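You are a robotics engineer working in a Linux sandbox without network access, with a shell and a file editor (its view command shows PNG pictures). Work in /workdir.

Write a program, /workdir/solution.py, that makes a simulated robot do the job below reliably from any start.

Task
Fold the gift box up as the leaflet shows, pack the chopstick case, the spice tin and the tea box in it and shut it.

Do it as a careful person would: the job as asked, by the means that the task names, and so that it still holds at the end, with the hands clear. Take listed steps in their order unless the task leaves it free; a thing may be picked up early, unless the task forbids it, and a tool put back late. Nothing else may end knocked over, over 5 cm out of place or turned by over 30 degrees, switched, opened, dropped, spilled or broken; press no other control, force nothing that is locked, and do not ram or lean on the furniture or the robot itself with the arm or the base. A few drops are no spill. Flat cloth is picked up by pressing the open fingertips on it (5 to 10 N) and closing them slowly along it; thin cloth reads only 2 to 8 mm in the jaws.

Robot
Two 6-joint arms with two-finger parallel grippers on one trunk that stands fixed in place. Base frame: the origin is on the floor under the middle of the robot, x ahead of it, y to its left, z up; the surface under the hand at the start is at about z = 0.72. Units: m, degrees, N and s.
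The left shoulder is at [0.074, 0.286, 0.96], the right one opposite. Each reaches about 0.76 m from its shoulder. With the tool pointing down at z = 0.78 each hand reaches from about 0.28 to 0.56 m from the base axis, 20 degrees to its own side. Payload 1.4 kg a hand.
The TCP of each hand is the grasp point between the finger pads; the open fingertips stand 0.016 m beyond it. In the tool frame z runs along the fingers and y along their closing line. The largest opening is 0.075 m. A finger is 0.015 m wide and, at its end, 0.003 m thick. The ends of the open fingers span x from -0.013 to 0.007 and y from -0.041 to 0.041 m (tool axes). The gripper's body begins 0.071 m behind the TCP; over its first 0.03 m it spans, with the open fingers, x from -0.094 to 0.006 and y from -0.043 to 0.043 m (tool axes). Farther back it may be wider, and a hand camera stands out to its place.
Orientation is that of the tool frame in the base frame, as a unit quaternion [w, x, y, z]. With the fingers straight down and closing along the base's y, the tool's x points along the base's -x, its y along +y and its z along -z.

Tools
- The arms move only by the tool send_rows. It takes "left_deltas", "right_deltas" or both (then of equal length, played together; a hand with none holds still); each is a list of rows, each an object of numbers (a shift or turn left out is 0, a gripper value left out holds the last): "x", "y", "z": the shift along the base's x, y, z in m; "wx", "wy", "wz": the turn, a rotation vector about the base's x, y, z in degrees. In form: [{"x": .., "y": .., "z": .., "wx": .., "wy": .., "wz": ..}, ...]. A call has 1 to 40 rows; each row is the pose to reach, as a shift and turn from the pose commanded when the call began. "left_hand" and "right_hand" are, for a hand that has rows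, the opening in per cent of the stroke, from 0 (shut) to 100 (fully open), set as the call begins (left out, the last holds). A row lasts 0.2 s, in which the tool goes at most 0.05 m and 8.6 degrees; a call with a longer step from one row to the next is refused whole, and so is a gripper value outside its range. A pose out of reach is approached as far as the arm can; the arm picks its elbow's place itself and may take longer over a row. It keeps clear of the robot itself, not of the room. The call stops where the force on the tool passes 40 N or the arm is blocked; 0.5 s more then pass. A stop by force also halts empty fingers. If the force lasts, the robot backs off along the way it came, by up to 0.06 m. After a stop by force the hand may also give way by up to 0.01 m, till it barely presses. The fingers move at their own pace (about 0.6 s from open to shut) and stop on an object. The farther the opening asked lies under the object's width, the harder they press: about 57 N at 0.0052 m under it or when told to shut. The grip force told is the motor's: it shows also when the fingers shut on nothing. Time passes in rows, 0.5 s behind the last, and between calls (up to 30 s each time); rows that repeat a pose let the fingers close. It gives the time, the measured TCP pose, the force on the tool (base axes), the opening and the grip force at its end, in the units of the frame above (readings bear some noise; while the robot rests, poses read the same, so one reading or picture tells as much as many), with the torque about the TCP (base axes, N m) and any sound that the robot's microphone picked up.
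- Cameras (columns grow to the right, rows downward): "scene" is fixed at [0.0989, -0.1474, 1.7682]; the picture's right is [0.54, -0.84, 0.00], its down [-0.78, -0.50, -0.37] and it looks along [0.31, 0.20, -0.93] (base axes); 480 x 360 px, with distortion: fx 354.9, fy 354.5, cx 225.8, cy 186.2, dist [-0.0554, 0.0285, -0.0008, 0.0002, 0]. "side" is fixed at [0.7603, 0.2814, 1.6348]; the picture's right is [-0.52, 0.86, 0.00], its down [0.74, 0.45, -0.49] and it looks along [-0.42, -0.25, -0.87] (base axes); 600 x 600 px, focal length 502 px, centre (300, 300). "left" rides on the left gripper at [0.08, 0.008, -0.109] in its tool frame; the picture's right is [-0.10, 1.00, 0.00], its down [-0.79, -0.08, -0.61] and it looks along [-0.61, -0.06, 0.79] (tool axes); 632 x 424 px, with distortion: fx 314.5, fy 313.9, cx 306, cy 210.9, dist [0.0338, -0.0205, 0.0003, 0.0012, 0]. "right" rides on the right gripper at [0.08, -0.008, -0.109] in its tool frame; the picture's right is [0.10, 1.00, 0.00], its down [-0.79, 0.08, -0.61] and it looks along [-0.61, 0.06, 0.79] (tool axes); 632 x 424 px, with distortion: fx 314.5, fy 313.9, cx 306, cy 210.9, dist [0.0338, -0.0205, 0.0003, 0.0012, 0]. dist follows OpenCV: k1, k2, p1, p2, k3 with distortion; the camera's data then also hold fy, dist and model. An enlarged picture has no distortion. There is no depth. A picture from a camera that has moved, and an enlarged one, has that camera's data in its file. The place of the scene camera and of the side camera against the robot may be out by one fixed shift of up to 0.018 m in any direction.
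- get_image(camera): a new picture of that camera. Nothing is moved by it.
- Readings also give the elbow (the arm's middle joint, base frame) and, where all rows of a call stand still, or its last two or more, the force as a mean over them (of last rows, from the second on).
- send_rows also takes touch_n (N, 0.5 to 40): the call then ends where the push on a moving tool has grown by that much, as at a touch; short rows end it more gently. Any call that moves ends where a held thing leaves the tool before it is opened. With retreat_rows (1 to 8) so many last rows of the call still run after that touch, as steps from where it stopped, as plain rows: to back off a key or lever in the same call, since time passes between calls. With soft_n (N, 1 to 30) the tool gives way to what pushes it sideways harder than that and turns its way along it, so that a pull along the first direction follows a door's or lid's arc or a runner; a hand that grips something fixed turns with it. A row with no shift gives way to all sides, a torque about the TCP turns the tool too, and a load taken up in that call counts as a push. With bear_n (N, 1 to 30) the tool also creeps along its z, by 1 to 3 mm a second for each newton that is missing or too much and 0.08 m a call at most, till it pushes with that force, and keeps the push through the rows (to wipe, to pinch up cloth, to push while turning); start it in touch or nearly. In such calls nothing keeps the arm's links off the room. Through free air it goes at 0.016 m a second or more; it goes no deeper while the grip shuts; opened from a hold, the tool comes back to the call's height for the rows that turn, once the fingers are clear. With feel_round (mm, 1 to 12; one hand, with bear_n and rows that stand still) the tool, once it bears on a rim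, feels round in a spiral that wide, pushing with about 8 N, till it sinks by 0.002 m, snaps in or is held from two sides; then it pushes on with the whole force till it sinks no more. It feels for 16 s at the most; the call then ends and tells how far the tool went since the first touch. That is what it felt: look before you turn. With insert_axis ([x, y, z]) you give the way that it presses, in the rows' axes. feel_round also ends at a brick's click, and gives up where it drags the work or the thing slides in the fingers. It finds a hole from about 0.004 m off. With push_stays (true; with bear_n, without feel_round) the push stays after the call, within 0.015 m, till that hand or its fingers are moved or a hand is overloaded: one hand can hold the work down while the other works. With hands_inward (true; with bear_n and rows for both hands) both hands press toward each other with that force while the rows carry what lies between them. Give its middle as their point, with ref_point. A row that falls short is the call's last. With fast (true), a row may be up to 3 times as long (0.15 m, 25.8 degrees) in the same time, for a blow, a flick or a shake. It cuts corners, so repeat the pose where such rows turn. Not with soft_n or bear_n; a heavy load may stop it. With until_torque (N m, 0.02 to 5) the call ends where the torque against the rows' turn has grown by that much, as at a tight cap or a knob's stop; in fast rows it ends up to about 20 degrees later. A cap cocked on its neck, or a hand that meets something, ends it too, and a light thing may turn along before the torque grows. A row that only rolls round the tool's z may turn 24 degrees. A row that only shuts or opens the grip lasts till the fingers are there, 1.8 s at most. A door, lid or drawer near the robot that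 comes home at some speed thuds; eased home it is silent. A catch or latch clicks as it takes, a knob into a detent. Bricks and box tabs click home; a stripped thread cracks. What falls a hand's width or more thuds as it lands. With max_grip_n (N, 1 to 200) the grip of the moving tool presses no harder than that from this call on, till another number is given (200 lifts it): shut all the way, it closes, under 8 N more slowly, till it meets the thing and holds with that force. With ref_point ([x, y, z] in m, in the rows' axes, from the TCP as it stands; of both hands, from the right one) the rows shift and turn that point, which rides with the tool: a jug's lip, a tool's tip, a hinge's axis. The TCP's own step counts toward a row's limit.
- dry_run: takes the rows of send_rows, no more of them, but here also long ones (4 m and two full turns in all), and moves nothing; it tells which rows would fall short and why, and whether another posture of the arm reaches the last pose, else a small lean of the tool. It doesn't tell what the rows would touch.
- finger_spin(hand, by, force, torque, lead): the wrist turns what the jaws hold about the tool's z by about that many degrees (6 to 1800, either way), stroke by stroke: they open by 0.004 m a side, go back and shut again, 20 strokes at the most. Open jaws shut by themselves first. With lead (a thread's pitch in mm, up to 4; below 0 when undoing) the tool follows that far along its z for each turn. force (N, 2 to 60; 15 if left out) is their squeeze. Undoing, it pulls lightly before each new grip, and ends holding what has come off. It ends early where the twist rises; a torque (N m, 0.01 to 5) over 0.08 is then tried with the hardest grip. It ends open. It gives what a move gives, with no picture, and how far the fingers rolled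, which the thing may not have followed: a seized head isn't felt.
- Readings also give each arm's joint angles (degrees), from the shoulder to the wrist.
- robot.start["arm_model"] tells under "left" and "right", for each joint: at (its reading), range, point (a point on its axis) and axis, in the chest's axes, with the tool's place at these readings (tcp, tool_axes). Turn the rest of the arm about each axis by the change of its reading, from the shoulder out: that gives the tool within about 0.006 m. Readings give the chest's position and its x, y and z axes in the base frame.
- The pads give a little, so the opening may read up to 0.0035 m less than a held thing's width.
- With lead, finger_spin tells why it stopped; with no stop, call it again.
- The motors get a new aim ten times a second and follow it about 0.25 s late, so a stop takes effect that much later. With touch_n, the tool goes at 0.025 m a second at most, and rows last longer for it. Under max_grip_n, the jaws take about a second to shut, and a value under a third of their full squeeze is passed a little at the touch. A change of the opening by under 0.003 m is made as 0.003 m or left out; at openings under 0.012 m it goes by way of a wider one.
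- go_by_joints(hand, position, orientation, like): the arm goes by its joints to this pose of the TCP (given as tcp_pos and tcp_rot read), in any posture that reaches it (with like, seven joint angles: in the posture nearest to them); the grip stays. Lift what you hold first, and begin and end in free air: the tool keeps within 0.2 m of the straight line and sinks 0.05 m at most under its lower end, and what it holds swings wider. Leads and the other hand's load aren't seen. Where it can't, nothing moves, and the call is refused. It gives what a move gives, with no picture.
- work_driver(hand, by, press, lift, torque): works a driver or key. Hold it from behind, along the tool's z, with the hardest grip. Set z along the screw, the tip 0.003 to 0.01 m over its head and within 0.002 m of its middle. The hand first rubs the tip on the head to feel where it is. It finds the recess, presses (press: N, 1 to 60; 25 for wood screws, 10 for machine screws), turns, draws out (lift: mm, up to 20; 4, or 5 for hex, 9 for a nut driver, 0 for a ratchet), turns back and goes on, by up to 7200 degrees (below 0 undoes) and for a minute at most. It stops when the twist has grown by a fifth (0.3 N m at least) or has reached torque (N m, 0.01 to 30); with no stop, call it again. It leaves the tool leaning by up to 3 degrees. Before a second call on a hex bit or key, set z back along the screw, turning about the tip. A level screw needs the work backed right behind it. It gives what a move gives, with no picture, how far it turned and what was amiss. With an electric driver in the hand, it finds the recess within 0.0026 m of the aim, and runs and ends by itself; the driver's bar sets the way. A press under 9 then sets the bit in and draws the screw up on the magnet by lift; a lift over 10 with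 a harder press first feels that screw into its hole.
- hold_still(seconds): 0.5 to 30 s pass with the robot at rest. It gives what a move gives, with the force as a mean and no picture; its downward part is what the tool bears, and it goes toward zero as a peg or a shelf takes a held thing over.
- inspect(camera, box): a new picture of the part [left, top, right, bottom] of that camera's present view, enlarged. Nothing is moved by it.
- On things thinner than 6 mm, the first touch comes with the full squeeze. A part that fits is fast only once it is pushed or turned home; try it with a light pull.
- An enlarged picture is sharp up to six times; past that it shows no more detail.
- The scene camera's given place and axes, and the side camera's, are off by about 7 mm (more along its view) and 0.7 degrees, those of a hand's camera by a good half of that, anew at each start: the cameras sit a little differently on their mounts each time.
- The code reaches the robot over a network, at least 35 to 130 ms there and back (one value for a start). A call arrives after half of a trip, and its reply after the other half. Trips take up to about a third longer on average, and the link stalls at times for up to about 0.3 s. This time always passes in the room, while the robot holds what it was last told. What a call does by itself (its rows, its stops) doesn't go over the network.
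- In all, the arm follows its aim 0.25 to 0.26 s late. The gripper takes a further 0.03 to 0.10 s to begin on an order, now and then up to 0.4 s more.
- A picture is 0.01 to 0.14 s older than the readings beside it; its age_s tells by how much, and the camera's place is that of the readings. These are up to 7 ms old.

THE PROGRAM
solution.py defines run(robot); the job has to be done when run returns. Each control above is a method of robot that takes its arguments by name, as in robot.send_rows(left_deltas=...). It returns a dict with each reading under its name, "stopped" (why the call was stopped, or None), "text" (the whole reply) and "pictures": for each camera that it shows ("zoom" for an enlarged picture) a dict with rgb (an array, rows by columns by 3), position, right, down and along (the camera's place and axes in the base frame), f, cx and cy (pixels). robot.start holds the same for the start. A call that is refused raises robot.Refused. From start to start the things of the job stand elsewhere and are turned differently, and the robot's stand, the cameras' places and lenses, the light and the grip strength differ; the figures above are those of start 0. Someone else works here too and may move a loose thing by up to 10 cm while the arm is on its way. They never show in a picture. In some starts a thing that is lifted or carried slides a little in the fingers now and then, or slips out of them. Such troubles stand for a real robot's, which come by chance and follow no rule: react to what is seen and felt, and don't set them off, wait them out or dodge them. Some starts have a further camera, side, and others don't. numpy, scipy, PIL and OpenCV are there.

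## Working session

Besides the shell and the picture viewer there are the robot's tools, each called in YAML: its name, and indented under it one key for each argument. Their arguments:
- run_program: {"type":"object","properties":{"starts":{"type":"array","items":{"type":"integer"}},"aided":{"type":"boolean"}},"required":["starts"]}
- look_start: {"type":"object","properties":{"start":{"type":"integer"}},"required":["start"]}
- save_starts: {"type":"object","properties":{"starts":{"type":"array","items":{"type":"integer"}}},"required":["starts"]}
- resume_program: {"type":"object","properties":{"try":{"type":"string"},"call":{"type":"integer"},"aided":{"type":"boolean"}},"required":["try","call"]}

Start 0 reads:
time_s: 0.0
left_tcp_pos: [0.2705, 0.0376, 0.932]
left_tcp_rot: [0.006, 0.008, 1.0, 0.0]
left_ft_force: [0.2, 0.0, -0.1]
left_ft_torque: [0.05, -0.01, -0.02]
left_grip_width: 0.0751
left_gripper_force: 0.0
left_joint angles: [46.2, 20.8, 0.0, 90.7, 68.0, 90.5, 45.3]
left_elbow: [0.1392, 0.2178, 1.207]
right_tcp_pos: [0.3243, -0.2226, 0.9763]
right_tcp_rot: [-0.002, -0.005, 1.0, 0.006]
right_ft_force: [1.0, -0.1, -1.0]
right_ft_torque: [0.03, 0.0, 0.01]
right_grip_width: 0.0751
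right_gripper_force: 0.1
right_joint angles: [13.8, 10.0, 0.0, 94.5, 75.5, 89.2, 13.2]
right_elbow: [0.1241, -0.284, 1.22]
chest position: [0.0001, 0.0002, 0.96]
chest axes: [[1.0, -0.0002, 0.0], [0.0002, 1.0, 0.0], [0.0, 0.0, 1.0]]
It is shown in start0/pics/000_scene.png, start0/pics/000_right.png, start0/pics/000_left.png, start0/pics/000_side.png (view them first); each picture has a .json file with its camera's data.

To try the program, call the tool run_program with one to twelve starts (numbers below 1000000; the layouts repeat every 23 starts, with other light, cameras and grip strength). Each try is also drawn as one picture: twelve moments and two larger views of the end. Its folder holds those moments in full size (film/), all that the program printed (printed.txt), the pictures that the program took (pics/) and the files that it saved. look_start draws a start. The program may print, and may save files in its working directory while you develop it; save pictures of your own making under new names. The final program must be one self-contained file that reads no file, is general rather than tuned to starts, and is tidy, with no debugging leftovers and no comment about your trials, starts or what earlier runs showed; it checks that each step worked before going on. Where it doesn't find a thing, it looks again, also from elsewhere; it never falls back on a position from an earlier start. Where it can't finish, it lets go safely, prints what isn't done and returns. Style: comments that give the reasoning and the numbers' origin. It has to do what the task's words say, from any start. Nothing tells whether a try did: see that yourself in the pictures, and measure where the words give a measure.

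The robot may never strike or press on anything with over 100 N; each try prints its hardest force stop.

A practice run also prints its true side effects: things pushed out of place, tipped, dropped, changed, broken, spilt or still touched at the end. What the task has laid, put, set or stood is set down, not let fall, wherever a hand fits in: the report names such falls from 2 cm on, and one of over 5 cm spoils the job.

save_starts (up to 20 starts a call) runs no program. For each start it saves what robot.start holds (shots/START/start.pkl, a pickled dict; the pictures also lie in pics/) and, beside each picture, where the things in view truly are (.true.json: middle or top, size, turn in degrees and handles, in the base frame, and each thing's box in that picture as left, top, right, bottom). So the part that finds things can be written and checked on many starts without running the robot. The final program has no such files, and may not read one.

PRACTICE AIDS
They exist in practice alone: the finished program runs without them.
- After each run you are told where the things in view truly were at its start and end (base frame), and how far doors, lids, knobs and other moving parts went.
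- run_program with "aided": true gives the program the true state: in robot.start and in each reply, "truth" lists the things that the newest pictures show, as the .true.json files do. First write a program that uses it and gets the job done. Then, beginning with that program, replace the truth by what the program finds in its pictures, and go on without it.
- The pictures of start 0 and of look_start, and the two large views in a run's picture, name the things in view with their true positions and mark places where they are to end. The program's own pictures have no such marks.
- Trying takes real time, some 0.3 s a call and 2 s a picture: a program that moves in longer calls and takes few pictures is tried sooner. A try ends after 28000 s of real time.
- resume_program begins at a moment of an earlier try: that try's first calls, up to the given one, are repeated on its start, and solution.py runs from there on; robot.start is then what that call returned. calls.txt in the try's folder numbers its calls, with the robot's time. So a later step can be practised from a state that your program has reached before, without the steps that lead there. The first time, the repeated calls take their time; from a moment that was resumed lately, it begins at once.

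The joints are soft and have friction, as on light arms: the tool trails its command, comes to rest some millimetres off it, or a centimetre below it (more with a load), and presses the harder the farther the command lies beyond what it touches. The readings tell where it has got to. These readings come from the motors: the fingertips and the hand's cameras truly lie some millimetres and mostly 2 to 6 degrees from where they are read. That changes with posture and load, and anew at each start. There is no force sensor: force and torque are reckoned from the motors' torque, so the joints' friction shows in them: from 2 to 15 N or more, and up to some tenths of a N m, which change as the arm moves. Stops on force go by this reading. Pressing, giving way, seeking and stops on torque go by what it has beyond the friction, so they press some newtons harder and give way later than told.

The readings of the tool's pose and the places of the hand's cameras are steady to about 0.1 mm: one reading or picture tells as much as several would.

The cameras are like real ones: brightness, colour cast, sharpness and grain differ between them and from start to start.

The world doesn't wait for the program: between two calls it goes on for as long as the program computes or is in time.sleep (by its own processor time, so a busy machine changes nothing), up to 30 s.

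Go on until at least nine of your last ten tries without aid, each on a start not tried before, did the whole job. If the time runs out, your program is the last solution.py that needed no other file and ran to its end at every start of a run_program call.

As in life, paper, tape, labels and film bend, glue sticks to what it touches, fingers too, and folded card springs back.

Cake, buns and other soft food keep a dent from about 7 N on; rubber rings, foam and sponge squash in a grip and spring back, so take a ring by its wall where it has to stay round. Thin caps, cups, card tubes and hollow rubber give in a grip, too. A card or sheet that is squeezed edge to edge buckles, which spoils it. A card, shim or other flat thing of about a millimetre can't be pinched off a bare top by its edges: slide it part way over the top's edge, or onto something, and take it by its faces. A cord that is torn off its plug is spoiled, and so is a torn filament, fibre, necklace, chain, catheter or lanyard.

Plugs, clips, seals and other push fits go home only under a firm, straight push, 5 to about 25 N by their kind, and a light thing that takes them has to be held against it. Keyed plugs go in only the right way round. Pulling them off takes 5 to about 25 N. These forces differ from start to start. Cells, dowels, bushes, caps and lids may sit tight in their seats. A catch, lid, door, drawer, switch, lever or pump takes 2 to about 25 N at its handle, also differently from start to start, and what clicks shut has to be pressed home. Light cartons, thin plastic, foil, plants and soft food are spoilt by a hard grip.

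```bash
cd /workdir; ls -laR . | head -50; for f in start0/pics/*.json; do echo $f; cat $f; echo; done; nproc; free -g; python3 -c "import cv2, scipy, numpy; print(cv2.__version__, scipy.__version__, numpy.__version__)"; pip list 2>/dev/null
```

```text
.:
total 16
drwxr-xr-x  4 agent agent 4096 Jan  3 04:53 .
drwxr-xr-x 22 root  root  4096 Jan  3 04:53 ..
drwxr-xr-x  2 agent agent 4096 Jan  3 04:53 pics
drwxr-xr-x  3 agent agent 4096 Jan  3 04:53 start0

./pics:
total 8
drwxr-xr-x 2 agent agent 4096 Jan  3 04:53 .
drwxr-xr-x 4 agent agent 4096 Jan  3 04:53 ..

./start0:
total 12
drwxr-xr-x 3 agent agent 4096 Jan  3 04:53 .
drwxr-xr-x 4 agent agent 4096 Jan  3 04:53 ..
drwxr-xr-x 2 agent agent 4096 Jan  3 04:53 pics

./start0/pics:
total 1652
drwxr-xr-x 2 agent agent   4096 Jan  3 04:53 .
drwxr-xr-x 3 agent agent   4096 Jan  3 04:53 ..
-rw-r--r-- 1 agent agent    276 Jan  1  1970 000_left.json
-rw-r--r-- 1 agent agent 417853 Jan  1  1970 000_left.png
-rw-r--r-- 1 agent agent    275 Jan  1  1970 000_right.json
-rw-r--r-- 1 agent agent 327228 Jan  1  1970 000_right.png
-rw-r--r-- 1 agent agent    277 Jan  1  1970 000_scene.json
-rw-r--r-- 1 agent agent 286389 Jan  1  1970 000_scene.png
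-rw-r--r-- 1 agent agent    197 Jan  1  1970 000_side.json
-rw-r--r-- 1 agent agent 627313 Jan  1  1970 000_side.png
start0/pics/000_left.json
{"position": [0.189, 0.0471, 1.0416], "right": [0.1123, 0.9937, 0.0011], "down": [0.7777, -0.0886, 0.6224], "along": [0.6185, -0.0691, -0.7827], "f": 314.5, "cx": 306.0, "cy": 210.9, "fy": 313.9, "dist": [0.0338, -0.0205, 0.0003, 0.0012, 0], "model": "radial", "age_s": 0.033}
start0/pics/000_right.json
{"position": [0.2448, -0.2328, 1.0848], "right": [-0.108, 0.994, 0.0133], "down": [0.7884, 0.0775, 0.6102], "along": [0.6056, 0.0764, -0.7921], "f": 314.5, "cx": 306.0, "cy": 210.9, "fy": 313.9, "dist": [0.0338, -0.0205, 0.0003, 0.0012, 0], "model": "radial", "age_s": 0.052}
start0/pics/000_scene.json
{"position": [0.0989, -0.1474, 1.7682], "right": [0.5421, -0.8403, 0.0], "down": [-0.7813, -0.504, -0.3682], "along": [0.3094, 0.1996, -0.9297], "f": 354.9, "cx": 225.8, "cy": 186.2, "fy": 354.5, "dist": [-0.0554, 0.0285, -0.0008, 0.0002, 0], "model": "radial", "age_s": 0.037}
start0/pics/000_side.json
{"position": [0.7603, 0.2814, 1.6348], "right": [-0.5168, 0.8561, 0.0], "down": [0.7449, 0.4497, -0.4929], "along": [-0.422, -0.2547, -0.8701], "f": 502.4, "cx": 300.0, "cy": 300.0, "age_s": 0.025}
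2
               total        used        free      shared  buff/cache   available
Mem:               3           0           3           0           0           3
Swap:              0           0           0
4.12.0 1.16.1 2.3.5
```

View /workdir/start0/pics/000_scene.png

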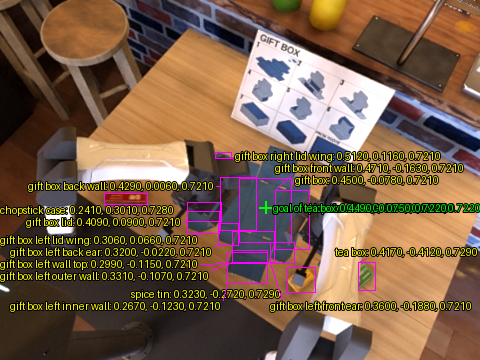

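View /workdir/start0/pics/000_right.png

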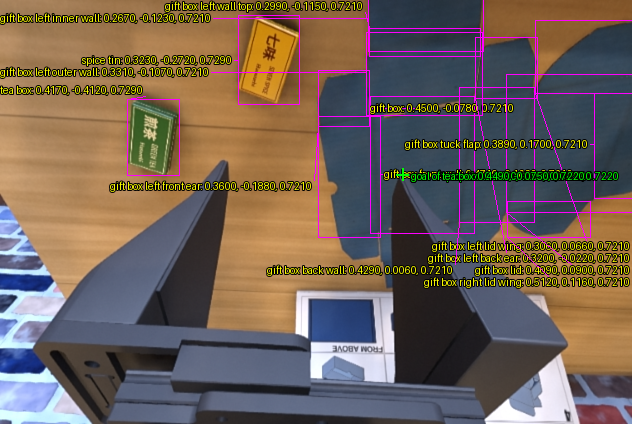

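View /workdir/start0/pics/000_left.png

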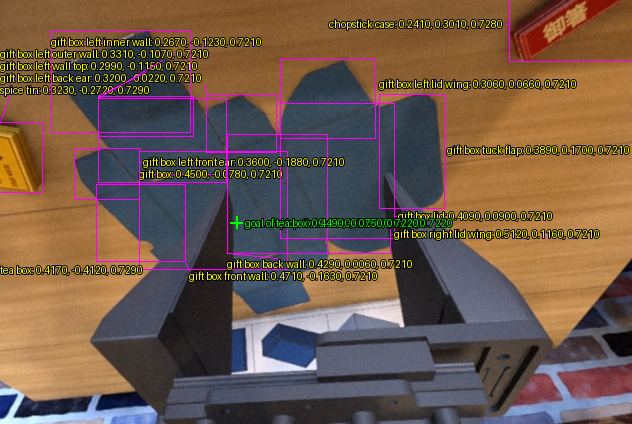

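View /workdir/start0/pics/000_side.png

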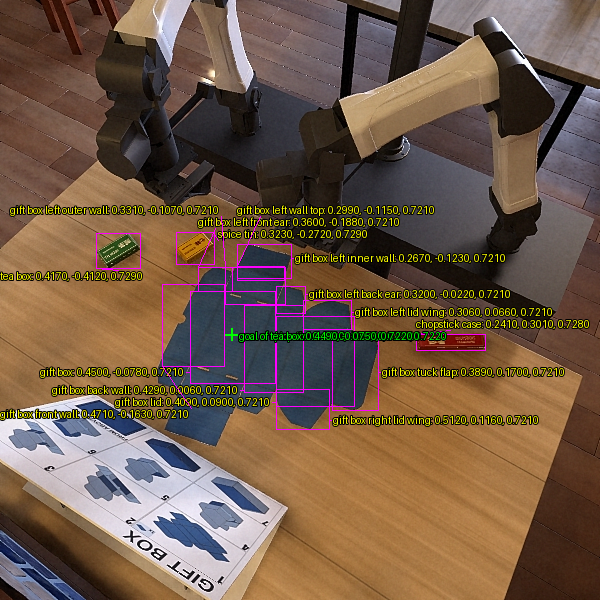

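save_starts:
  starts: [0,1,2,3,4,5,6,7,8,9,10,11]

```text
shots/0: start.pkl, pics/000_scene.true.json, pics/000_right.true.json, pics/000_left.true.json, pics/000_side.true.json
shots/1: start.pkl, pics/000_scene.true.json, pics/000_right.true.json, pics/000_left.true.json, pics/000_side.true.json
shots/2: start.pkl, pics/000_scene.true.json, pics/000_right.true.json, pics/000_left.true.json, pics/000_side.true.json
shots/3: start.pkl, pics/000_scene.true.json, pics/000_right.true.json, pics/000_left.true.json, pics/000_side.true.json
shots/4: start.pkl, pics/000_scene.true.json, pics/000_right.true.json, pics/000_left.true.json, pics/000_side.true.json
shots/5: start.pkl, pics/000_scene.true.json, pics/000_right.true.json, pics/000_left.true.json, pics/000_side.true.json
shots/6: start.pkl, pics/000_scene.true.json, pics/000_right.true.json, pics/000_left.true.json, pics/000_side.true.json
shots/7: start.pkl, pics/000_scene.true.json, pics/000_right.true.json, pics/000_left.true.json, pics/000_side.true.json
shots/8: start.pkl, pics/000_scene.true.json, pics/000_right.true.json, pics/000_left.true.json, pics/000_side.true.json
shots/9: start.pkl, pics/000_scene.true.json, pics/000_right.true.json, pics/000_left.true.json, pics/000_side.true.json
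shots/10: start.pkl, pics/000_scene.true.json, pics/000_right.true.json, pics/000_left.true.json, pics/000_side.true.json
shots/11: start.pkl, pics/000_scene.true.json, pics/000_right.true.json, pics/000_left.true.json, pics/000_side.true.json
```

save_starts:
  starts: [12,13,14,15,16,17,18,19,20,21,22,23,24]

```text
shots/12: start.pkl, pics/000_scene.true.json, pics/000_right.true.json, pics/000_left.true.json, pics/000_side.true.json
shots/13: start.pkl, pics/000_scene.true.json, pics/000_right.true.json, pics/000_left.true.json, pics/000_side.true.json
shots/14: start.pkl, pics/000_scene.true.json, pics/000_right.true.json, pics/000_left.true.json, pics/000_side.true.json
shots/15: start.pkl, pics/000_scene.true.json, pics/000_right.true.json, pics/000_left.true.json, pics/000_side.true.json
shots/16: start.pkl, pics/000_scene.true.json, pics/000_right.true.json, pics/000_left.true.json, pics/000_side.true.json
shots/17: start.pkl, pics/000_scene.true.json, pics/000_right.true.json, pics/000_left.true.json, pics/000_side.true.json
shots/18: start.pkl, pics/000_scene.true.json, pics/000_right.true.json, pics/000_left.true.json, pics/000_side.true.json
shots/19: start.pkl, pics/000_scene.true.json, pics/000_right.true.json, pics/000_left.true.json, pics/000_side.true.json
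shots/20: start.pkl, pics/000_scene.true.json, pics/000_right.true.json, pics/000_left.true.json, pics/000_side.true.json
shots/21: start.pkl, pics/000_scene.true.json, pics/000_right.true.json, pics/000_left.true.json, pics/000_side.true.json
shots/22: start.pkl, pics/000_scene.true.json, pics/000_right.true.json, pics/000_left.true.json, pics/000_side.true.json
shots/23: start.pkl, pics/000_scene.true.json, pics/000_right.true.json, pics/000_left.true.json, pics/000_side.true.json
shots/24: start.pkl, pics/000_scene.true.json, pics/000_right.true.json, pics/000_left.true.json, pics/000_side.true.json
```

```bash
cd /workdir; ls shots/0 shots/0/pics; python3 -c "
import json,pickle
d=json.load(open('shots/0/pics/000_side.true.json'))
print(json.dumps(d,indent=None))
s=pickle.load(open('shots/0/start.pkl','rb'))
for k,v in s.items():
    if k!='pictures': print(k,v)
for k,v in s['pictures'].items(): print(k,{a:(b if a!='rgb' else b.shape) for a,b in v.items()})
"
```

```text
shots/0:
pics
start.pkl

shots/0/pics:
000_left.json
000_left.png
000_left.true.json
000_right.json
000_right.png
000_right.true.json
000_scene.json
000_scene.png
000_scene.true.json
000_side.json
000_side.png
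000_side.true.json
{"time_s": 0.0, "things": [{"name": "gift box", "centre": [0.45, -0.078, 0.721], "size": [0.181, 0.112, 0.002], "yaw": 14.0, "tilt": 0, "foot_top_z": [0.72, 0.722], "box": [190, 291, 275, 383]}, {"name": "chopstick case", "centre": [0.241, 0.301, 0.728], "size": [0.13, 0.028, 0.017], "yaw": 122.0, "tilt": 0, "foot_top_z": [0.72, 0.737], "box": [416, 334, 485, 350]}, {"name": "gift box inside", "top": [0.449, -0.075, 0.722], "size": [0.142, 0.086], "yaw": 14.0}, {"name": "spice tin", "centre": [0.323, -0.272, 0.729], "size": [0.07, 0.044, 0.018], "yaw": -18.0, "tilt": 0, "foot_top_z": [0.72, 0.738], "box": [176, 232, 214, 264]}, {"name": "tea box", "centre": [0.417, -0.412, 0.729], "size": [0.08, 0.046, 0.018], "yaw": -19.0, "tilt": 0, "foot_top_z": [0.72, 0.738], "box": [96, 233, 140, 268]}, {"name": "gift box left lid wing", "centre": [0.306, 0.066, 0.721], "handles": [[0.281, 0.071, 0.721]], "moves": "turns", "axis": [-0.24, 0.97, 0.0], "pivot": [0.329, 0.069, 0.721], "now": 0.0, "shut_open": [90.0, 0.0], "box": [303, 300, 351, 329]}, {"name": "gift box left back ear", "centre": [0.32, -0.022, 0.721], "handles": [[0.302, -0.031, 0.721]], "moves": "turns", "axis": [-0.24, 0.97, 0.0], "pivot": [0.343, -0.014, 0.721], "now": 0.0, "shut_open": [90.0, 0.0], "box": [276, 286, 305, 313]}, {"name": "gift box lid", "centre": [0.409, 0.09, 0.721], "moves": "turns", "axis": [0.97, 0.24, 0.0], "pivot": [0.422, 0.036, 0.721], "now": -0.0, "shut_open": [90.0, 0.0], "box": [276, 316, 354, 406]}, {"name": "gift box left front ear", "centre": [0.36, -0.188, 0.721], "handles": [[0.341, -0.189, 0.721]], "moves": "turns", "axis": [-0.24, 0.97, 0.0], "pivot": [0.385, -0.184, 0.721], "now": -0.0, "shut_open": [90.0, 0.0], "box": [198, 267, 232, 291]}, {"name": "gift box left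 wall top", "centre": [0.299, -0.115, 0.721], "moves": "turns", "axis": [-0.24, 0.97, 0.0], "pivot": [0.302, -0.115, 0.721], "now": 0.0, "shut_open": [90.0, 0.0], "box": [237, 266, 284, 280]}, {"name": "gift box left outer wall", "centre": [0.331, -0.107, 0.721], "moves": "turns", "axis": [-0.24, 0.97, 0.0], "pivot": [0.362, -0.1, 0.721], "now": -0.0, "shut_open": [90.0, 0.0], "box": [225, 267, 285, 304]}, {"name": "gift box back wall", "centre": [0.429, 0.006, 0.721], "moves": "turns", "axis": [0.97, 0.24, 0.0], "pivot": [0.437, -0.024, 0.721], "now": -0.0, "shut_open": [90.0, 0.0], "box": [244, 305, 303, 392]}, {"name": "gift box left inner wall", "centre": [0.267, -0.123, 0.721], "handles": [[0.245, -0.128, 0.721]], "moves": "turns", "axis": [-0.24, 0.97, 0.0], "pivot": [0.297, -0.116, 0.721], "now": 0.0, "shut_open": [90.0, 0.0], "box": [237, 244, 291, 278]}, {"name": "gift box tuck flap", "centre": [0.389, 0.17, 0.721], "handles": [[0.385, 0.189, 0.721]], "moves": "turns", "axis": [0.97, 0.24, 0.0], "pivot": [0.396, 0.143, 0.721], "now": -0.0, "shut_open": [90.0, 0.0], "box": [332, 332, 378, 410]}, {"name": "gift box front wall", "centre": [0.471, -0.163, 0.721], "moves": "turns", "axis": [-0.97, -0.24, 0.0], "pivot": [0.463, -0.133, 0.721], "now": 0.0, "shut_open": [90.0, 0.0], "box": [162, 284, 224, 366]}, {"name": "gift box right lid wing", "centre": [0.512, 0.116, 0.721], "handles": [[0.531, 0.132, 0.721]], "moves": "turns", "axis": [0.24, -0.97, 0.0], "pivot": [0.489, 0.108, 0.721], "now": 0.0, "shut_open": [90.0, 0.0], "box": [276, 389, 329, 429]}]}
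stopped None
text time_s: 0.0
left_tcp_pos: [0.2705, 0.0376, 0.932]
left_tcp_rot: [0.006, 0.008, 1.0, 0.0]
left_ft_force: [0.2, 0.0, -0.1]
left_ft_torque: [0.05, -0.01, -0.02]
left_grip_width: 0.0751
left_gripper_force: 0.0
left_joint angles: [46.2, 20.8, 0.0, 90.7, 68.0, 90.5, 45.3]
left_elbow: [0.1392, 0.2178, 1.207]
right_tcp_pos: [0.3243, -0.2226, 0.9763]
right_tcp_rot: [-0.002, -0.005, 1.0, 0.006]
right_ft_force: [1.0, -0.1, -1.0]
right_ft_torque: [0.03, 0.0, 0.01]
right_grip_width: 0.0751
right_gripper_force: 0.1
right_joint angles: [13.8, 10.0, 0.0, 94.5, 75.5, 89.2, 13.2]
right_elbow: [0.1241, -0.284, 1.22]
chest position: [0.0001, 0.0002, 0.96]
chest axes: [[1.0, -0.0002, 0.0], [0.0002, 1.0, 0.0], [0.0, 0.0, 1.0]]
time_s 0.0
left_tcp_pos [0.2705, 0.0376, 0.932]
left_tcp_rot [0.006, 0.008, 1.0, 0.0]
left_ft_force [0.2, 0.0, -0.1]
left_ft_torque [0.05, -0.01, -0.02]
left_grip_width 0.0751
left_gripper_force 0.0
left_joint angles [46.2, 20.8, 0.0, 90.7, 68.0, 90.5, 45.3]
left_elbow [0.1392, 0.2178, 1.207]
right_tcp_pos [0.3243, -0.2226, 0.9763]
right_tcp_rot [-0.002, -0.005, 1.0, 0.006]
right_ft_force [1.0, -0.1, -1.0]
right_ft_torque [0.03, 0.0, 0.01]
right_grip_width 0.0751
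right_gripper_force 0.1
right_joint angles [13.8, 10.0, 0.0, 94.5, 75.5, 89.2, 13.2]
right_elbow [0.1241, -0.284, 1.22]
chest position [0.0001, 0.0002, 0.96]
chest axes [[1.0, -0.0002, 0.0], [0.0002, 1.0, 0.0], [0.0, 0.0, 1.0]]
arm_model {'left': {'at': [46.17, 20.79, 0.0, 90.68, 67.99, 90.52, 45.27], 'range': [[-148.0, 173.0], [-88.0, 118.0], [0.0, 0.0], [2.0, 175.0], [-88.0, 88.0], [2.0, 178.0], [-118.0, 118.0]], 'point': [[0.06, 0.3, -0.0409], [0.0738, 0.2856, 0.0], [0.0738, 0.2856, 0.0], [0.1387, 0.218, 0.2468], [0.3118, 0.0376, 0.213], [0.3397, 0.0087, 0.1393], [0.3128, 0.0371, 0.1037]], 'axis': [[0.0, 0.0, -1.0], [0.7214, 0.6925, 0.0], [0.0, 0.0, 0.0], [0.7214, 0.6925, 0.0], [0.7214, 0.6925, 0.0], [0.6925, -0.7214, 0.0094], [-0.013, 0.0005, 0.9999]], 'slides': [False, False, False, False, False, False, False], 'tcp': [0.2705, 0.0378, -0.0279], 'tool_axes': [[-0.9998, 0.0156, -0.013], [0.0156, 0.9999, -0.0003], [0.013, -0.0005, -0.9999]]}, 'right': {'at': [13.77, 10.04, 0.0, 94.49, 75.5, 89.24, 13.19], 'range': [[-148.0, 173.0], [-88.0, 118.0], [0.0, 0.0], [2.0, 175.0], [-88.0, 88.0], [2.0, 178.0], [-118.0, 118.0]], 'point': [[0.06, -0.3, -0.0409], [0.0794, -0.2952, 0.0], [0.0794, -0.2952, 0.0], [0.1241, -0.2843, 0.26], [0.3691, -0.2242, 0.2566], [0.4074, -0.2149, 0.1825], [0.3689, -0.2238, 0.1473]], 'axis': [[0.0, 0.0, 1.0], [-0.238, 0.9713, 0.0], [0.0, 0.0, 0.0], [-0.238, 0.9713, 0.0], [-0.238, 0.9713, 0.0], [-0.9713, -0.238, 0.0006], [-0.0037, 0.0128, -0.9999]], 'slides': [False, False, False, False, False, False, False], 'tcp': [0.3244, -0.2226, 0.0164], 'tool_axes': [[-0.9999, -0.0102, 0.0036], [-0.0101, 0.9999, 0.0128], [-0.0037, 0.0128, -0.9999]]}}
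scene {'position': array([ 0.0989, -0.1474,  1.7682]), 'right': array([ 0.5421, -0.8403,  0.    ]), 'down': array([-0.7813, -0.504 , -0.3682]), 'along': array([ 0.3094,  0.1996, -0.9297]), 'f': 354.9, 'cx': 225.8, 'cy': 186.2, 'fy': 354.5, 'dist': array([-0.0554,  0.0285, -0.0008,  0.0002,  0.    ]), 'model': 'radial', 'age_s': 0.037, 'rgb': (360, 480, 3)}
right {'position': array([ 0.2448, -0.2328,  1.0848]), 'right': array([-0.108 ,  0.994 ,  0.0133]), 'down': array([0.7884, 0.0775, 0.6102]), 'along': array([ 0.6056,  0.0764, -0.7921]), 'f': 314.5, 'cx': 306.0, 'cy': 210.9, 'fy': 313.9, 'dist': array([ 0.0338, -0.0205,  0.0003,  0.0012,  0.    ]), 'model': 'radial', 'age_s': 0.052, 'rgb': (424, 632, 3)}
left {'position': array([0.189 , 0.0471, 1.0416]), 'right': array([0.1123, 0.9937, 0.0011]), 'down': array([ 0.7777, -0.0886,  0.6224]), 'along': array([ 0.6185, -0.0691, -0.7827]), 'f': 314.5, 'cx': 306.0, 'cy': 210.9, 'fy': 313.9, 'dist': array([ 0.0338, -0.0205,  0.0003,  0.0012,  0.    ]), 'model': 'radial', 'age_s': 0.033, 'rgb': (424, 632, 3)}
side {'position': array([0.7603, 0.2814, 1.6348]), 'right': array([-0.5168,  0.8561,  0.    ]), 'down': array([ 0.7449,  0.4497, -0.4929]), 'along': array([-0.422 , -0.2547, -0.8701]), 'f': 502.4, 'cx': 300.0, 'cy': 300.0, 'age_s': 0.025, 'rgb': (600, 600, 3)}
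```

```bash
cd /workdir; mkdir -p dev; cat > dev/overview.py <<'E'
import json,pickle,glob,numpy as np,cv2
from PIL import Image
ims=[]
for i in range(25):
    s=pickle.load(open(f'shots/{i}/start.pkl','rb'))
    T={}
    for f in glob.glob(f'shots/{i}/pics/*.true.json'):
        for t in json.load(open(f))['things']: T[t['name']]=t
    print(i,list(s['pictures']), s['pictures']['scene']['position'], s['pictures']['scene']['rgb'].shape, s['chest position'], s['pictures']['left']['rgb'].shape, s['pictures']['left']['f'])
    for n,t in T.items():
        if 'size' in t and 'centre' in t: print('    ',n,t['centre'],t['size'],t['yaw'])
    im=s['pictures']['scene']['rgb'].copy()
    im=cv2.resize(im,(480,360))
    cv2.putText(im,str(i),(5,25),0,1,(255,255,0),2)
    ims.append(im)
for k in range(2):
    Image.fromarray(np.vstack([np.hstack(ims[k*12+r*4:k*12+r*4+4]) for r in range(3)])).save(f'dev/ov{k}.png')
E
python3 dev/overview.py
```

```text
0 ['scene', 'right', 'left', 'side'] [ 0.0989 -0.1474  1.7682] (360, 480, 3) [0.0001, 0.0002, 0.96] (424, 632, 3) 314.5
     gift box [0.45, -0.078, 0.721] [0.181, 0.112, 0.002] 14.0
     chopstick case [0.241, 0.301, 0.728] [0.13, 0.028, 0.017] 122.0
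     spice tin [0.323, -0.272, 0.729] [0.07, 0.044, 0.018] -18.0
     tea box [0.417, -0.412, 0.729] [0.08, 0.046, 0.018] -19.0
1 ['scene', 'right', 'left', 'side'] [ 0.3062 -0.1825  1.7521] (360, 480, 3) [-0.0, 0.0, 0.96] (424, 632, 3) 314.5
     gift box [0.495, -0.05, 0.721] [0.181, 0.112, 0.002] 31.0
     chopstick case [0.486, 0.221, 0.728] [0.13, 0.028, 0.017] -20.0
     spice tin [0.547, -0.363, 0.729] [0.07, 0.044, 0.018] -9.0
     tea box [0.386, -0.374, 0.729] [0.08, 0.046, 0.018] -160.0
2 ['scene', 'right', 'left', 'side'] [0.2061 0.2884 1.77  ] (360, 480, 3) [0.0001, 0.0001, 0.96] (424, 632, 3) 314.5
     gift box [0.433, -0.024, 0.721] [0.181, 0.112, 0.002] -174.0
     chopstick case [0.48, 0.209, 0.728] [0.13, 0.028, 0.017] 40.0
     spice tin [0.451, -0.385, 0.729] [0.07, 0.044, 0.018] -95.0
     tea box [0.365, -0.458, 0.729] [0.08, 0.046, 0.018] 43.0
3 ['scene', 'right', 'left', 'side'] [ 0.2475 -0.0527  1.7671] (360, 480, 3) [-0.0, -0.0, 0.96] (424, 632, 3) 314.5
     gift box [0.449, 0.077, 0.721] [0.181, 0.112, 0.002] -137.0
     chopstick case [0.574, 0.401, 0.728] [0.13, 0.028, 0.017] -34.0
     spice tin [0.441, -0.386, 0.729] [0.07, 0.044, 0.018] 38.0
     tea box [0.389, -0.174, 0.729] [0.08, 0.046, 0.018] -84.0
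4 ['scene', 'right', 'left', 'side'] [ 0.2188 -0.1766  2.0312] (360, 480, 3) [-0.0, 0.0, 0.9599] (424, 632, 3) 314.5
     gift box [0.332, 0.069, 0.721] [0.181, 0.112, 0.002] -90.0
     chopstick case [0.431, 0.337, 0.728] [0.13, 0.028, 0.017] 170.0
     spice tin [0.288, -0.252, 0.729] [0.07, 0.044, 0.018] 9.0
     tea box [0.471, -0.228, 0.729] [0.08, 0.046, 0.018] 17.0
5 ['scene', 'right', 'left', 'side'] [ 0.3383 -0.428   2.0501] (360, 480, 3) [-0.0002, -0.0001, 0.96] (424, 632, 3) 314.5
     gift box [0.355, -0.066, 0.721] [0.181, 0.112, 0.002] -177.0
     chopstick case [0.447, 0.12, 0.728] [0.13, 0.028, 0.017] 0.0
     spice tin [0.294, -0.393, 0.729] [0.07, 0.044, 0.018] -86.0
     tea box [0.413, -0.488, 0.729] [0.08, 0.046, 0.018] 20.0
6 ['scene', 'right', 'left', 'side'] [0.3948 0.017  1.755 ] (360, 480, 3) [-0.0001, 0.0, 0.96] (424, 632, 3) 314.5
     gift box [0.535, 0.062, 0.721] [0.181, 0.112, 0.002] 64.0
     chopstick case [0.534, 0.348, 0.728] [0.13, 0.028, 0.017] -128.0
     spice tin [0.404, -0.322, 0.729] [0.07, 0.044, 0.018] 117.0
     tea box [0.478, -0.229, 0.729] [0.08, 0.046, 0.018] -178.0
7 ['scene', 'right', 'left', 'side'] [ 0.3037 -0.2654  1.7271] (360, 480, 3) [0.0, -0.0002, 0.9599] (424, 632, 3) 314.5
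     gift box [0.429, -0.045, 0.721] [0.181, 0.112, 0.002] -125.0
     chopstick case [0.494, 0.314, 0.728] [0.13, 0.028, 0.017] 161.0
     spice tin [0.351, -0.319, 0.729] [0.07, 0.044, 0.018] 116.0
     tea box [0.598, -0.392, 0.729] [0.08, 0.046, 0.018] 30.0
8 ['scene', 'right', 'left', 'side'] [0.414  0.0856 1.7654] (360, 480, 3) [-0.0, 0.0, 0.9601] (424, 632, 3) 314.5
     gift box [0.478, 0.076, 0.721] [0.181, 0.112, 0.002] -72.0
     chopstick case [0.542, 0.48, 0.728] [0.13, 0.028, 0.017] -37.0
     spice tin [0.408, -0.256, 0.729] [0.07, 0.044, 0.018] -64.0
     tea box [0.666, -0.179, 0.729] [0.08, 0.046, 0.018] 104.0
9 ['scene', 'right', 'left', 'side'] [ 0.2832 -0.2588  1.7181] (360, 480, 3) [-0.0001, 0.0001, 0.9602] (424, 632, 3) 314.5
     gift box [0.379, 0.047, 0.721] [0.181, 0.112, 0.002] -126.0
     chopstick case [0.343, 0.406, 0.728] [0.13, 0.028, 0.017] 27.0
     spice tin [0.344, -0.327, 0.729] [0.07, 0.044, 0.018] -81.0
     tea box [0.45, -0.306, 0.729] [0.08, 0.046, 0.018] 99.0
10 ['scene', 'right', 'left', 'side'] [0.2528 0.03   1.6801] (360, 480, 3) [-0.0001, -0.0001, 0.9601] (424, 632, 3) 314.5
     gift box [0.474, -0.096, 0.721] [0.181, 0.112, 0.002] 132.0
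     chopstick case [0.57, 0.223, 0.728] [0.13, 0.028, 0.017] 109.0
     spice tin [0.398, -0.384, 0.729] [0.07, 0.044, 0.018] -124.0
     tea box [0.522, -0.33, 0.729] [0.08, 0.046, 0.018] -179.0
11 ['scene', 'right', 'left', 'side'] [0.6662 0.2182 1.9959] (360, 480, 3) [0.0001, 0.0, 0.96] (424, 632, 3) 314.5
     gift box [0.335, -0.051, 0.721] [0.181, 0.112, 0.002] -114.0
     chopstick case [0.411, 0.206, 0.728] [0.13, 0.028, 0.017] 32.0
     spice tin [0.272, -0.389, 0.729] [0.07, 0.044, 0.018] 155.0
     tea box [0.513, -0.355, 0.729] [0.08, 0.046, 0.018] -96.0
12 ['scene', 'right', 'left', 'side'] [ 0.2614 -0.2917  1.6772] (360, 480, 3) [0.0, -0.0001, 0.96] (424, 632, 3) 314.5
     gift box [0.37, -0.077, 0.721] [0.181, 0.112, 0.002] -56.0
     chopstick case [0.542, 0.229, 0.728] [0.13, 0.028, 0.017] 83.0
     spice tin [0.322, -0.391, 0.729] [0.07, 0.044, 0.018] -104.0
     tea box [0.43, -0.335, 0.729] [0.08, 0.046, 0.018] -4.0
13 ['scene', 'right', 'left', 'side'] [0.7366 0.0427 1.7414] (360, 480, 3) [0.0002, -0.0, 0.96] (424, 632, 3) 314.5
     gift box [0.473, 0.07, 0.721] [0.181, 0.112, 0.002] 106.0
     chopstick case [0.357, 0.334, 0.728] [0.13, 0.028, 0.017] -50.0
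     spice tin [0.283, -0.224, 0.729] [0.07, 0.044, 0.018] -137.0
     tea box [0.487, -0.273, 0.729] [0.08, 0.046, 0.018] -11.0
14 ['scene', 'right', 'left', 'side'] [ 0.1385 -0.0641  1.7882] (360, 480, 3) [0.0001, -0.0001, 0.96] (424, 632, 3) 314.5
     gift box [0.49, 0.027, 0.721] [0.181, 0.112, 0.002] 40.0
     chopstick case [0.591, 0.422, 0.728] [0.13, 0.028, 0.017] 3.0
     spice tin [0.582, -0.237, 0.729] [0.07, 0.044, 0.018] -108.0
     tea box [0.685, -0.31, 0.729] [0.08, 0.046, 0.018] 72.0
15 ['scene', 'right', 'left', 'side'] [ 0.139  -0.409   1.7052] (360, 480, 3) [-0.0, 0.0001, 0.9601] (424, 632, 3) 314.5
     gift box [0.475, -0.102, 0.721] [0.181, 0.112, 0.002] 91.0
     chopstick case [0.307, 0.097, 0.728] [0.13, 0.028, 0.017] -177.0
     spice tin [0.384, -0.432, 0.729] [0.07, 0.044, 0.018] -134.0
     tea box [0.539, -0.422, 0.729] [0.08, 0.046, 0.018] -163.0
16 ['scene', 'right', 'left', 'side'] [-0.0023  0.1169  2.0456] (360, 480, 3) [0.0, 0.0003, 0.9599] (424, 632, 3) 314.5
     gift box [0.444, -0.075, 0.721] [0.181, 0.112, 0.002] 44.0
     chopstick case [0.449, 0.325, 0.728] [0.13, 0.028, 0.017] -9.0
     spice tin [0.435, -0.403, 0.729] [0.07, 0.044, 0.018] -22.0
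     tea box [0.526, -0.336, 0.729] [0.08, 0.046, 0.018] -86.0
17 ['scene', 'right', 'left', 'side'] [ 0.2858 -0.0372  1.7423] (360, 480, 3) [-0.0, 0.0, 0.9602] (424, 632, 3) 314.5
     gift box [0.356, -0.08, 0.721] [0.181, 0.112, 0.002] -104.0
     chopstick case [0.443, 0.253, 0.728] [0.13, 0.028, 0.017] 35.0
     spice tin [0.333, -0.368, 0.729] [0.07, 0.044, 0.018] 173.0
     tea box [0.506, -0.264, 0.731] [0.08, 0.046, 0.018] 145.0
18 ['scene', 'right', 'left', 'side'] [ 0.3595 -0.0801  1.7393] (360, 480, 3) [0.0001, 0.0001, 0.9597] (424, 632, 3) 314.5
     gift box [0.56, -0.128, 0.721] [0.181, 0.112, 0.002] 73.0
     chopstick case [0.484, 0.2, 0.728] [0.13, 0.028, 0.017] -4.0
     spice tin [0.41, -0.491, 0.729] [0.07, 0.044, 0.018] 117.0
     tea box [0.38, -0.299, 0.729] [0.08, 0.046, 0.018] -9.0
19 ['scene', 'right', 'left', 'side'] [ 0.3036 -0.1858  1.7702] (360, 480, 3) [0.0001, -0.0, 0.96] (424, 632, 3) 314.5
     gift box [0.493, 0.026, 0.721] [0.181, 0.112, 0.002] 26.0
     chopstick case [0.584, 0.291, 0.728] [0.13, 0.028, 0.017] 78.0
     spice tin [0.465, -0.256, 0.729] [0.07, 0.044, 0.018] -12.0
     tea box [0.563, -0.457, 0.729] [0.08, 0.046, 0.018] -132.0
20 ['scene', 'right', 'left', 'side'] [ 0.2944 -0.1679  1.7393] (360, 480, 3) [0.0, 0.0001, 0.9601] (424, 632, 3) 314.5
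     gift box [0.353, -0.133, 0.721] [0.181, 0.112, 0.002] -75.0
     chopstick case [0.654, 0.159, 0.728] [0.13, 0.028, 0.017] -76.0
     spice tin [0.437, -0.413, 0.729] [0.07, 0.044, 0.018] 156.0
     tea box [0.589, -0.31, 0.729] [0.08, 0.046, 0.018] -28.0
21 ['scene', 'right', 'left', 'side'] [ 0.315  -0.1897  1.8068] (360, 480, 3) [0.0001, 0.0001, 0.9602] (424, 632, 3) 314.5
     gift box [0.54, 0.059, 0.721] [0.181, 0.112, 0.002] 128.0
     chopstick case [0.501, 0.291, 0.728] [0.13, 0.028, 0.017] -93.0
     spice tin [0.696, -0.336, 0.729] [0.07, 0.044, 0.018] -138.0
     tea box [0.465, -0.262, 0.729] [0.08, 0.046, 0.018] 93.0
22 ['scene', 'right', 'left', 'side'] [ 0.2701 -0.2038  1.7243] (360, 480, 3) [0.0001, -0.0001, 0.9601] (424, 632, 3) 314.5
     gift box [0.404, 0.079, 0.721] [0.181, 0.112, 0.002] 179.0
     chopstick case [0.383, 0.356, 0.728] [0.13, 0.028, 0.017] 117.0
     spice tin [0.348, -0.298, 0.729] [0.07, 0.044, 0.018] 100.0
     tea box [0.525, -0.253, 0.729] [0.08, 0.046, 0.018] 178.0
23 ['scene', 'right', 'left', 'side'] [ 0.0286 -0.0664  1.7521] (360, 480, 3) [-0.0001, 0.0, 0.9601] (424, 632, 3) 314.5
     gift box [0.45, -0.078, 0.721] [0.181, 0.112, 0.002] 14.0
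     chopstick case [0.241, 0.301, 0.728] [0.13, 0.028, 0.017] 122.0
     spice tin [0.323, -0.272, 0.729] [0.07, 0.044, 0.018] -18.0
     tea box [0.417, -0.412, 0.729] [0.08, 0.046, 0.018] -19.0
24 ['scene', 'right', 'left', 'side'] [ 0.4783 -0.1874  2.1186] (360, 480, 3) [0.0001, -0.0, 0.9599] (424, 632, 3) 314.5
     gift box [0.495, -0.05, 0.721] [0.181, 0.112, 0.002] 31.0
     chopstick case [0.486, 0.221, 0.728] [0.13, 0.028, 0.017] -20.0
     spice tin [0.547, -0.363, 0.729] [0.07, 0.044, 0.018] -9.0
     tea box [0.386, -0.374, 0.729] [0.08, 0.046, 0.018] -160.0
```

View /workdir/dev/ov0.png

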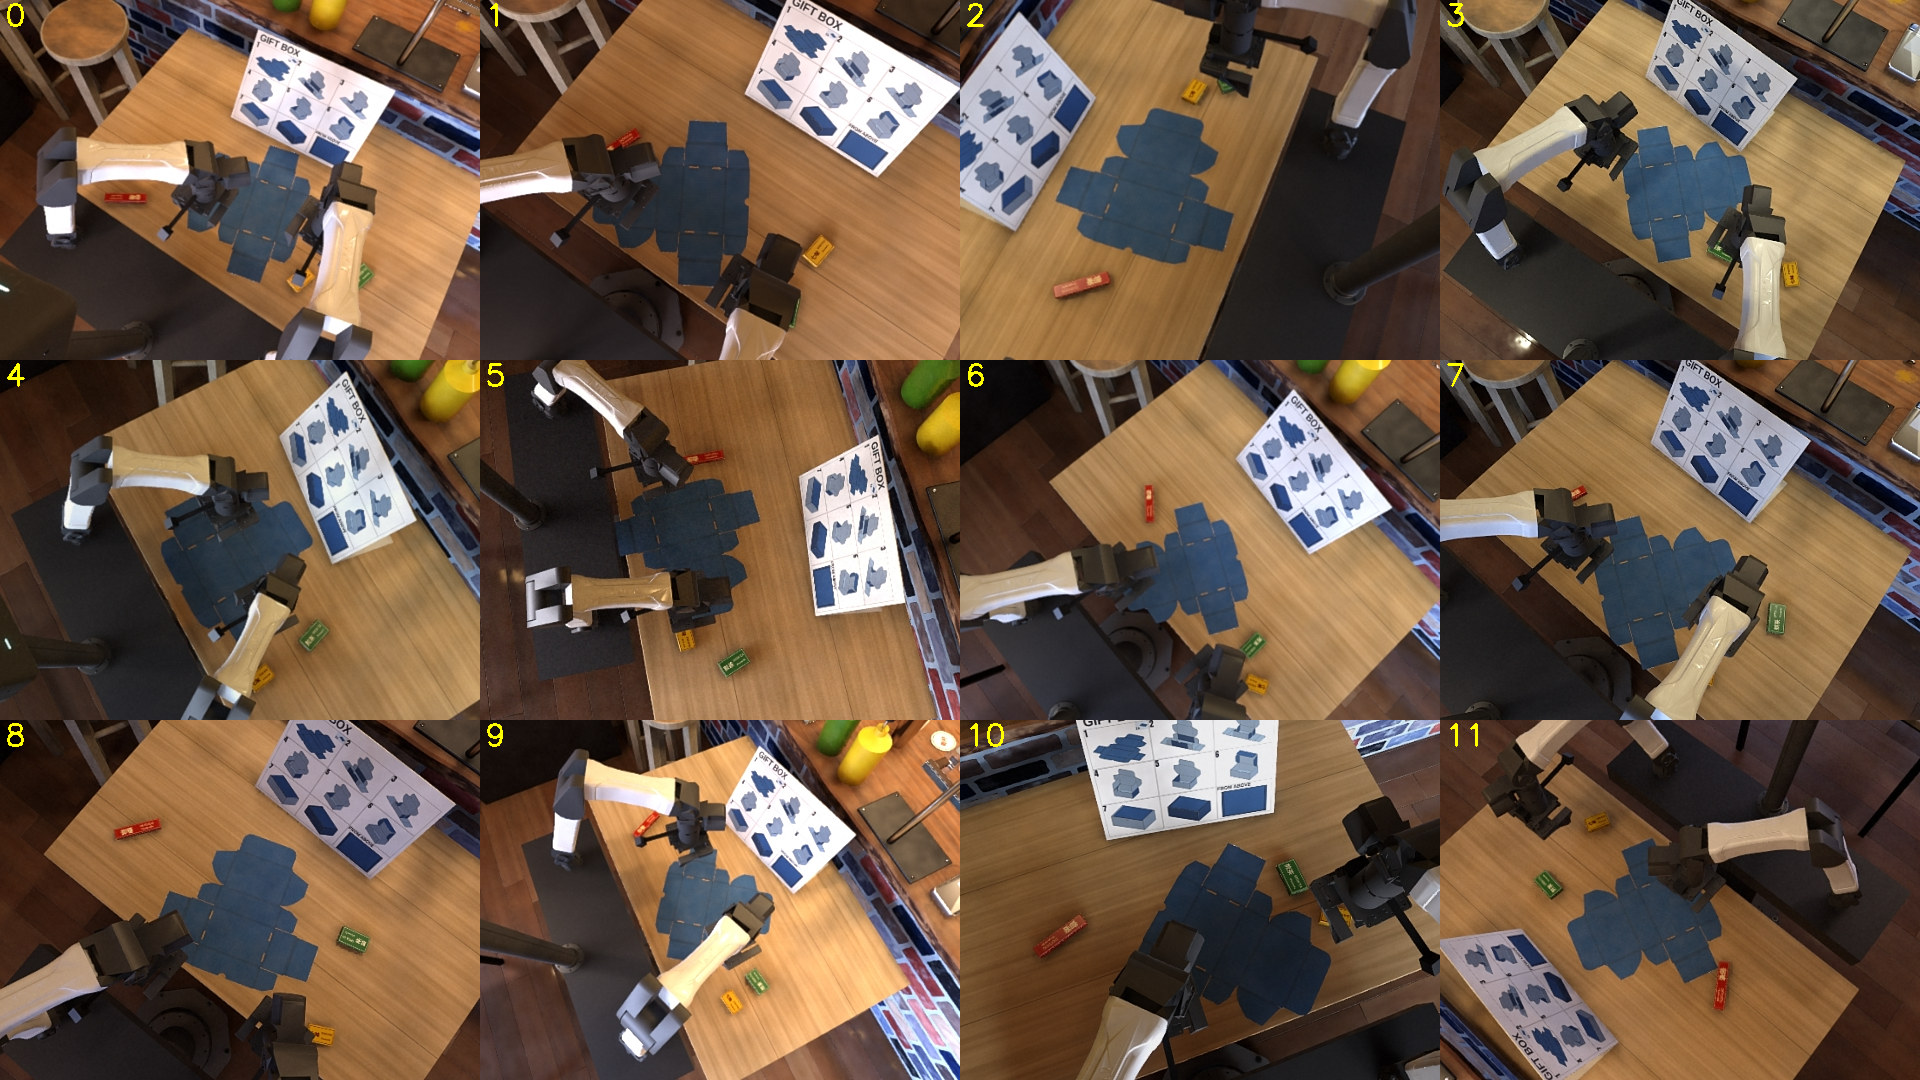

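View /workdir/dev/ov1.png

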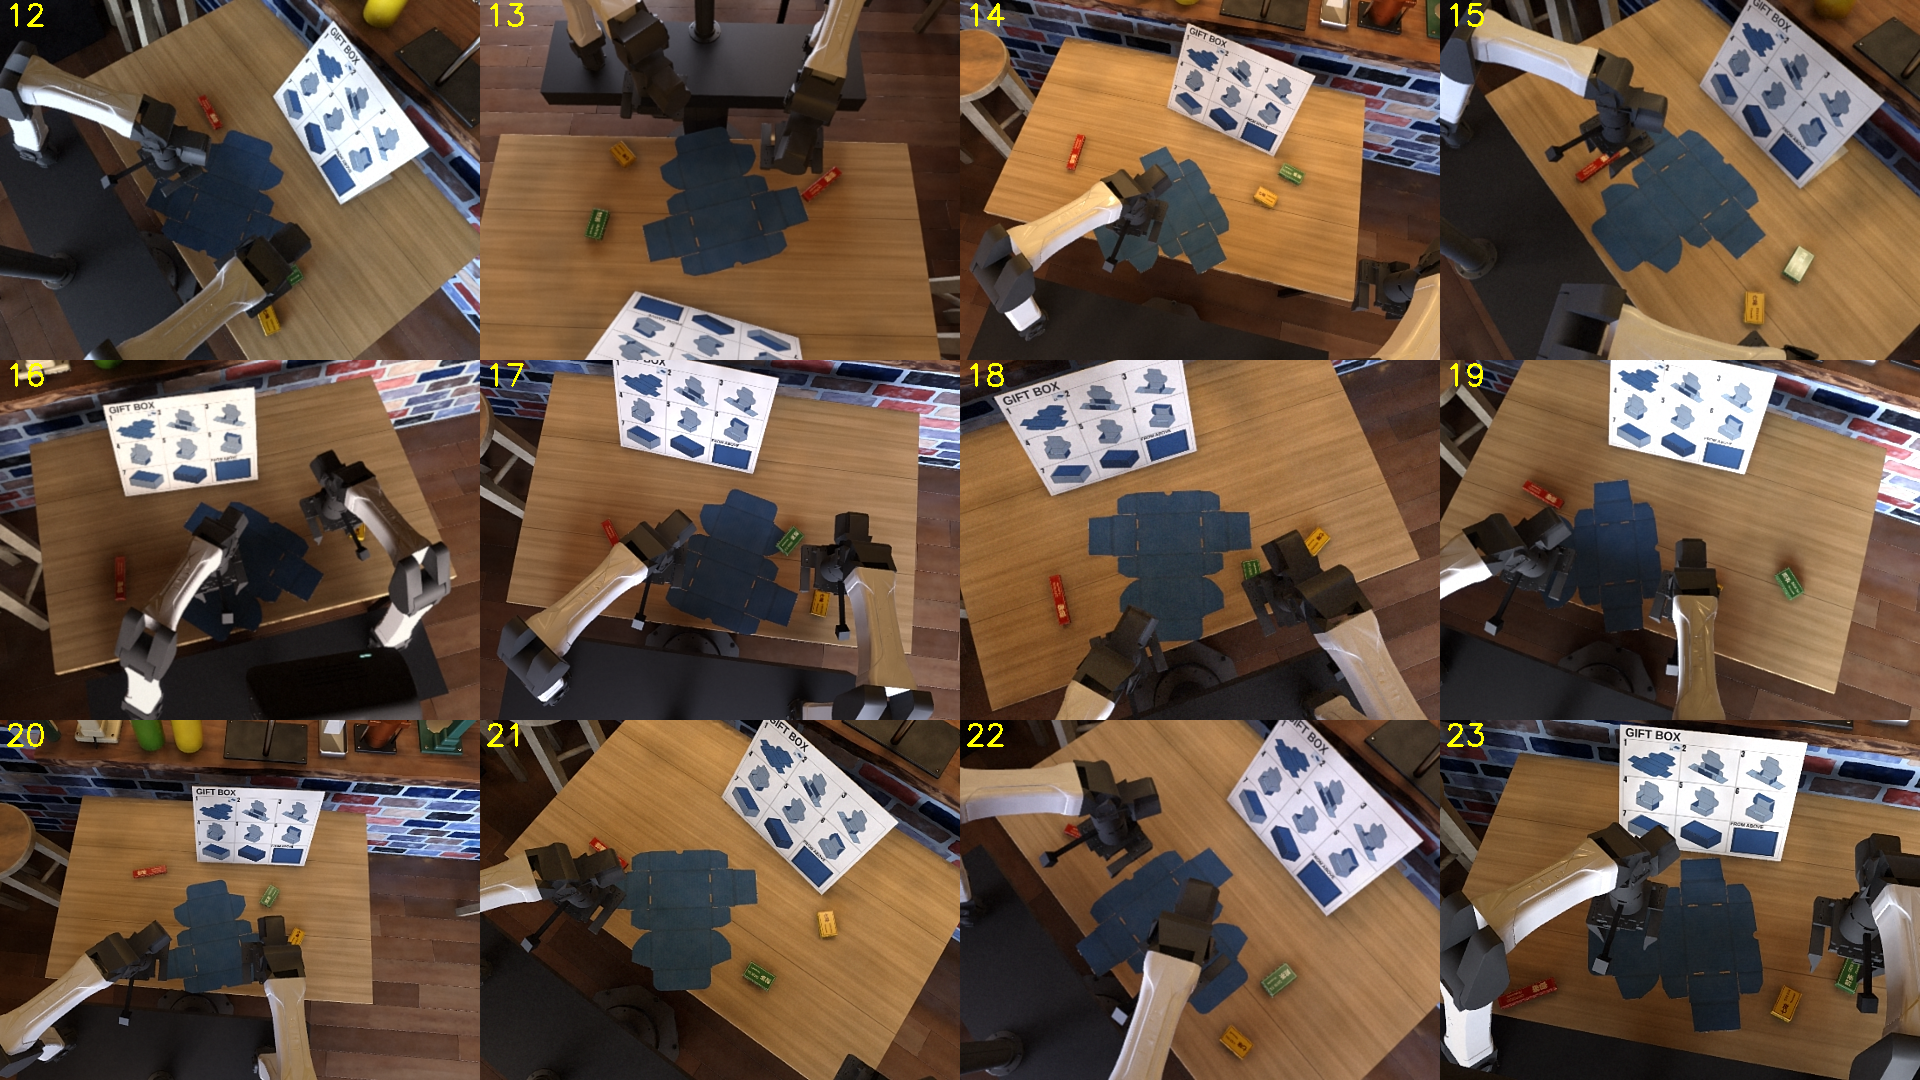

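```bash
cd /workdir; cat > solution.py <<'E'
import pickle, numpy as np
def run(robot):
    out={}
    print(robot.start.get('truth'))
    # leaflet
    for n,b in dict(a=[30,0,245,140],b=[30,20,110,80],c=[100,10,180,70],d=[160,0,240,60],e=[50,55,130,115],f=[110,45,190,105],g=[165,30,245,90],h=[70,85,150,145],i=[125,70,205,130],j=[170,60,250,120],k=[115,120,305,290]).items():
        r=robot.inspect(camera='scene',box=b)
        out[n]=r['pictures']
    print(r['text'])
    print({k:v for k,v in r.items() if k not in('pictures','text')})
    print({a:(b if a!='rgb' else b.shape) for a,b in r['pictures']['zoom'].items()})
    r=robot.send_rows(left_deltas=[{'z':0.01}])
    print(r['text'])
    print(r.keys(), r['pictures'].keys())
    print([x for x in dir(robot)])
    pickle.dump(out,open('z.pkl','wb'))
E
```

```text
(no output)
```

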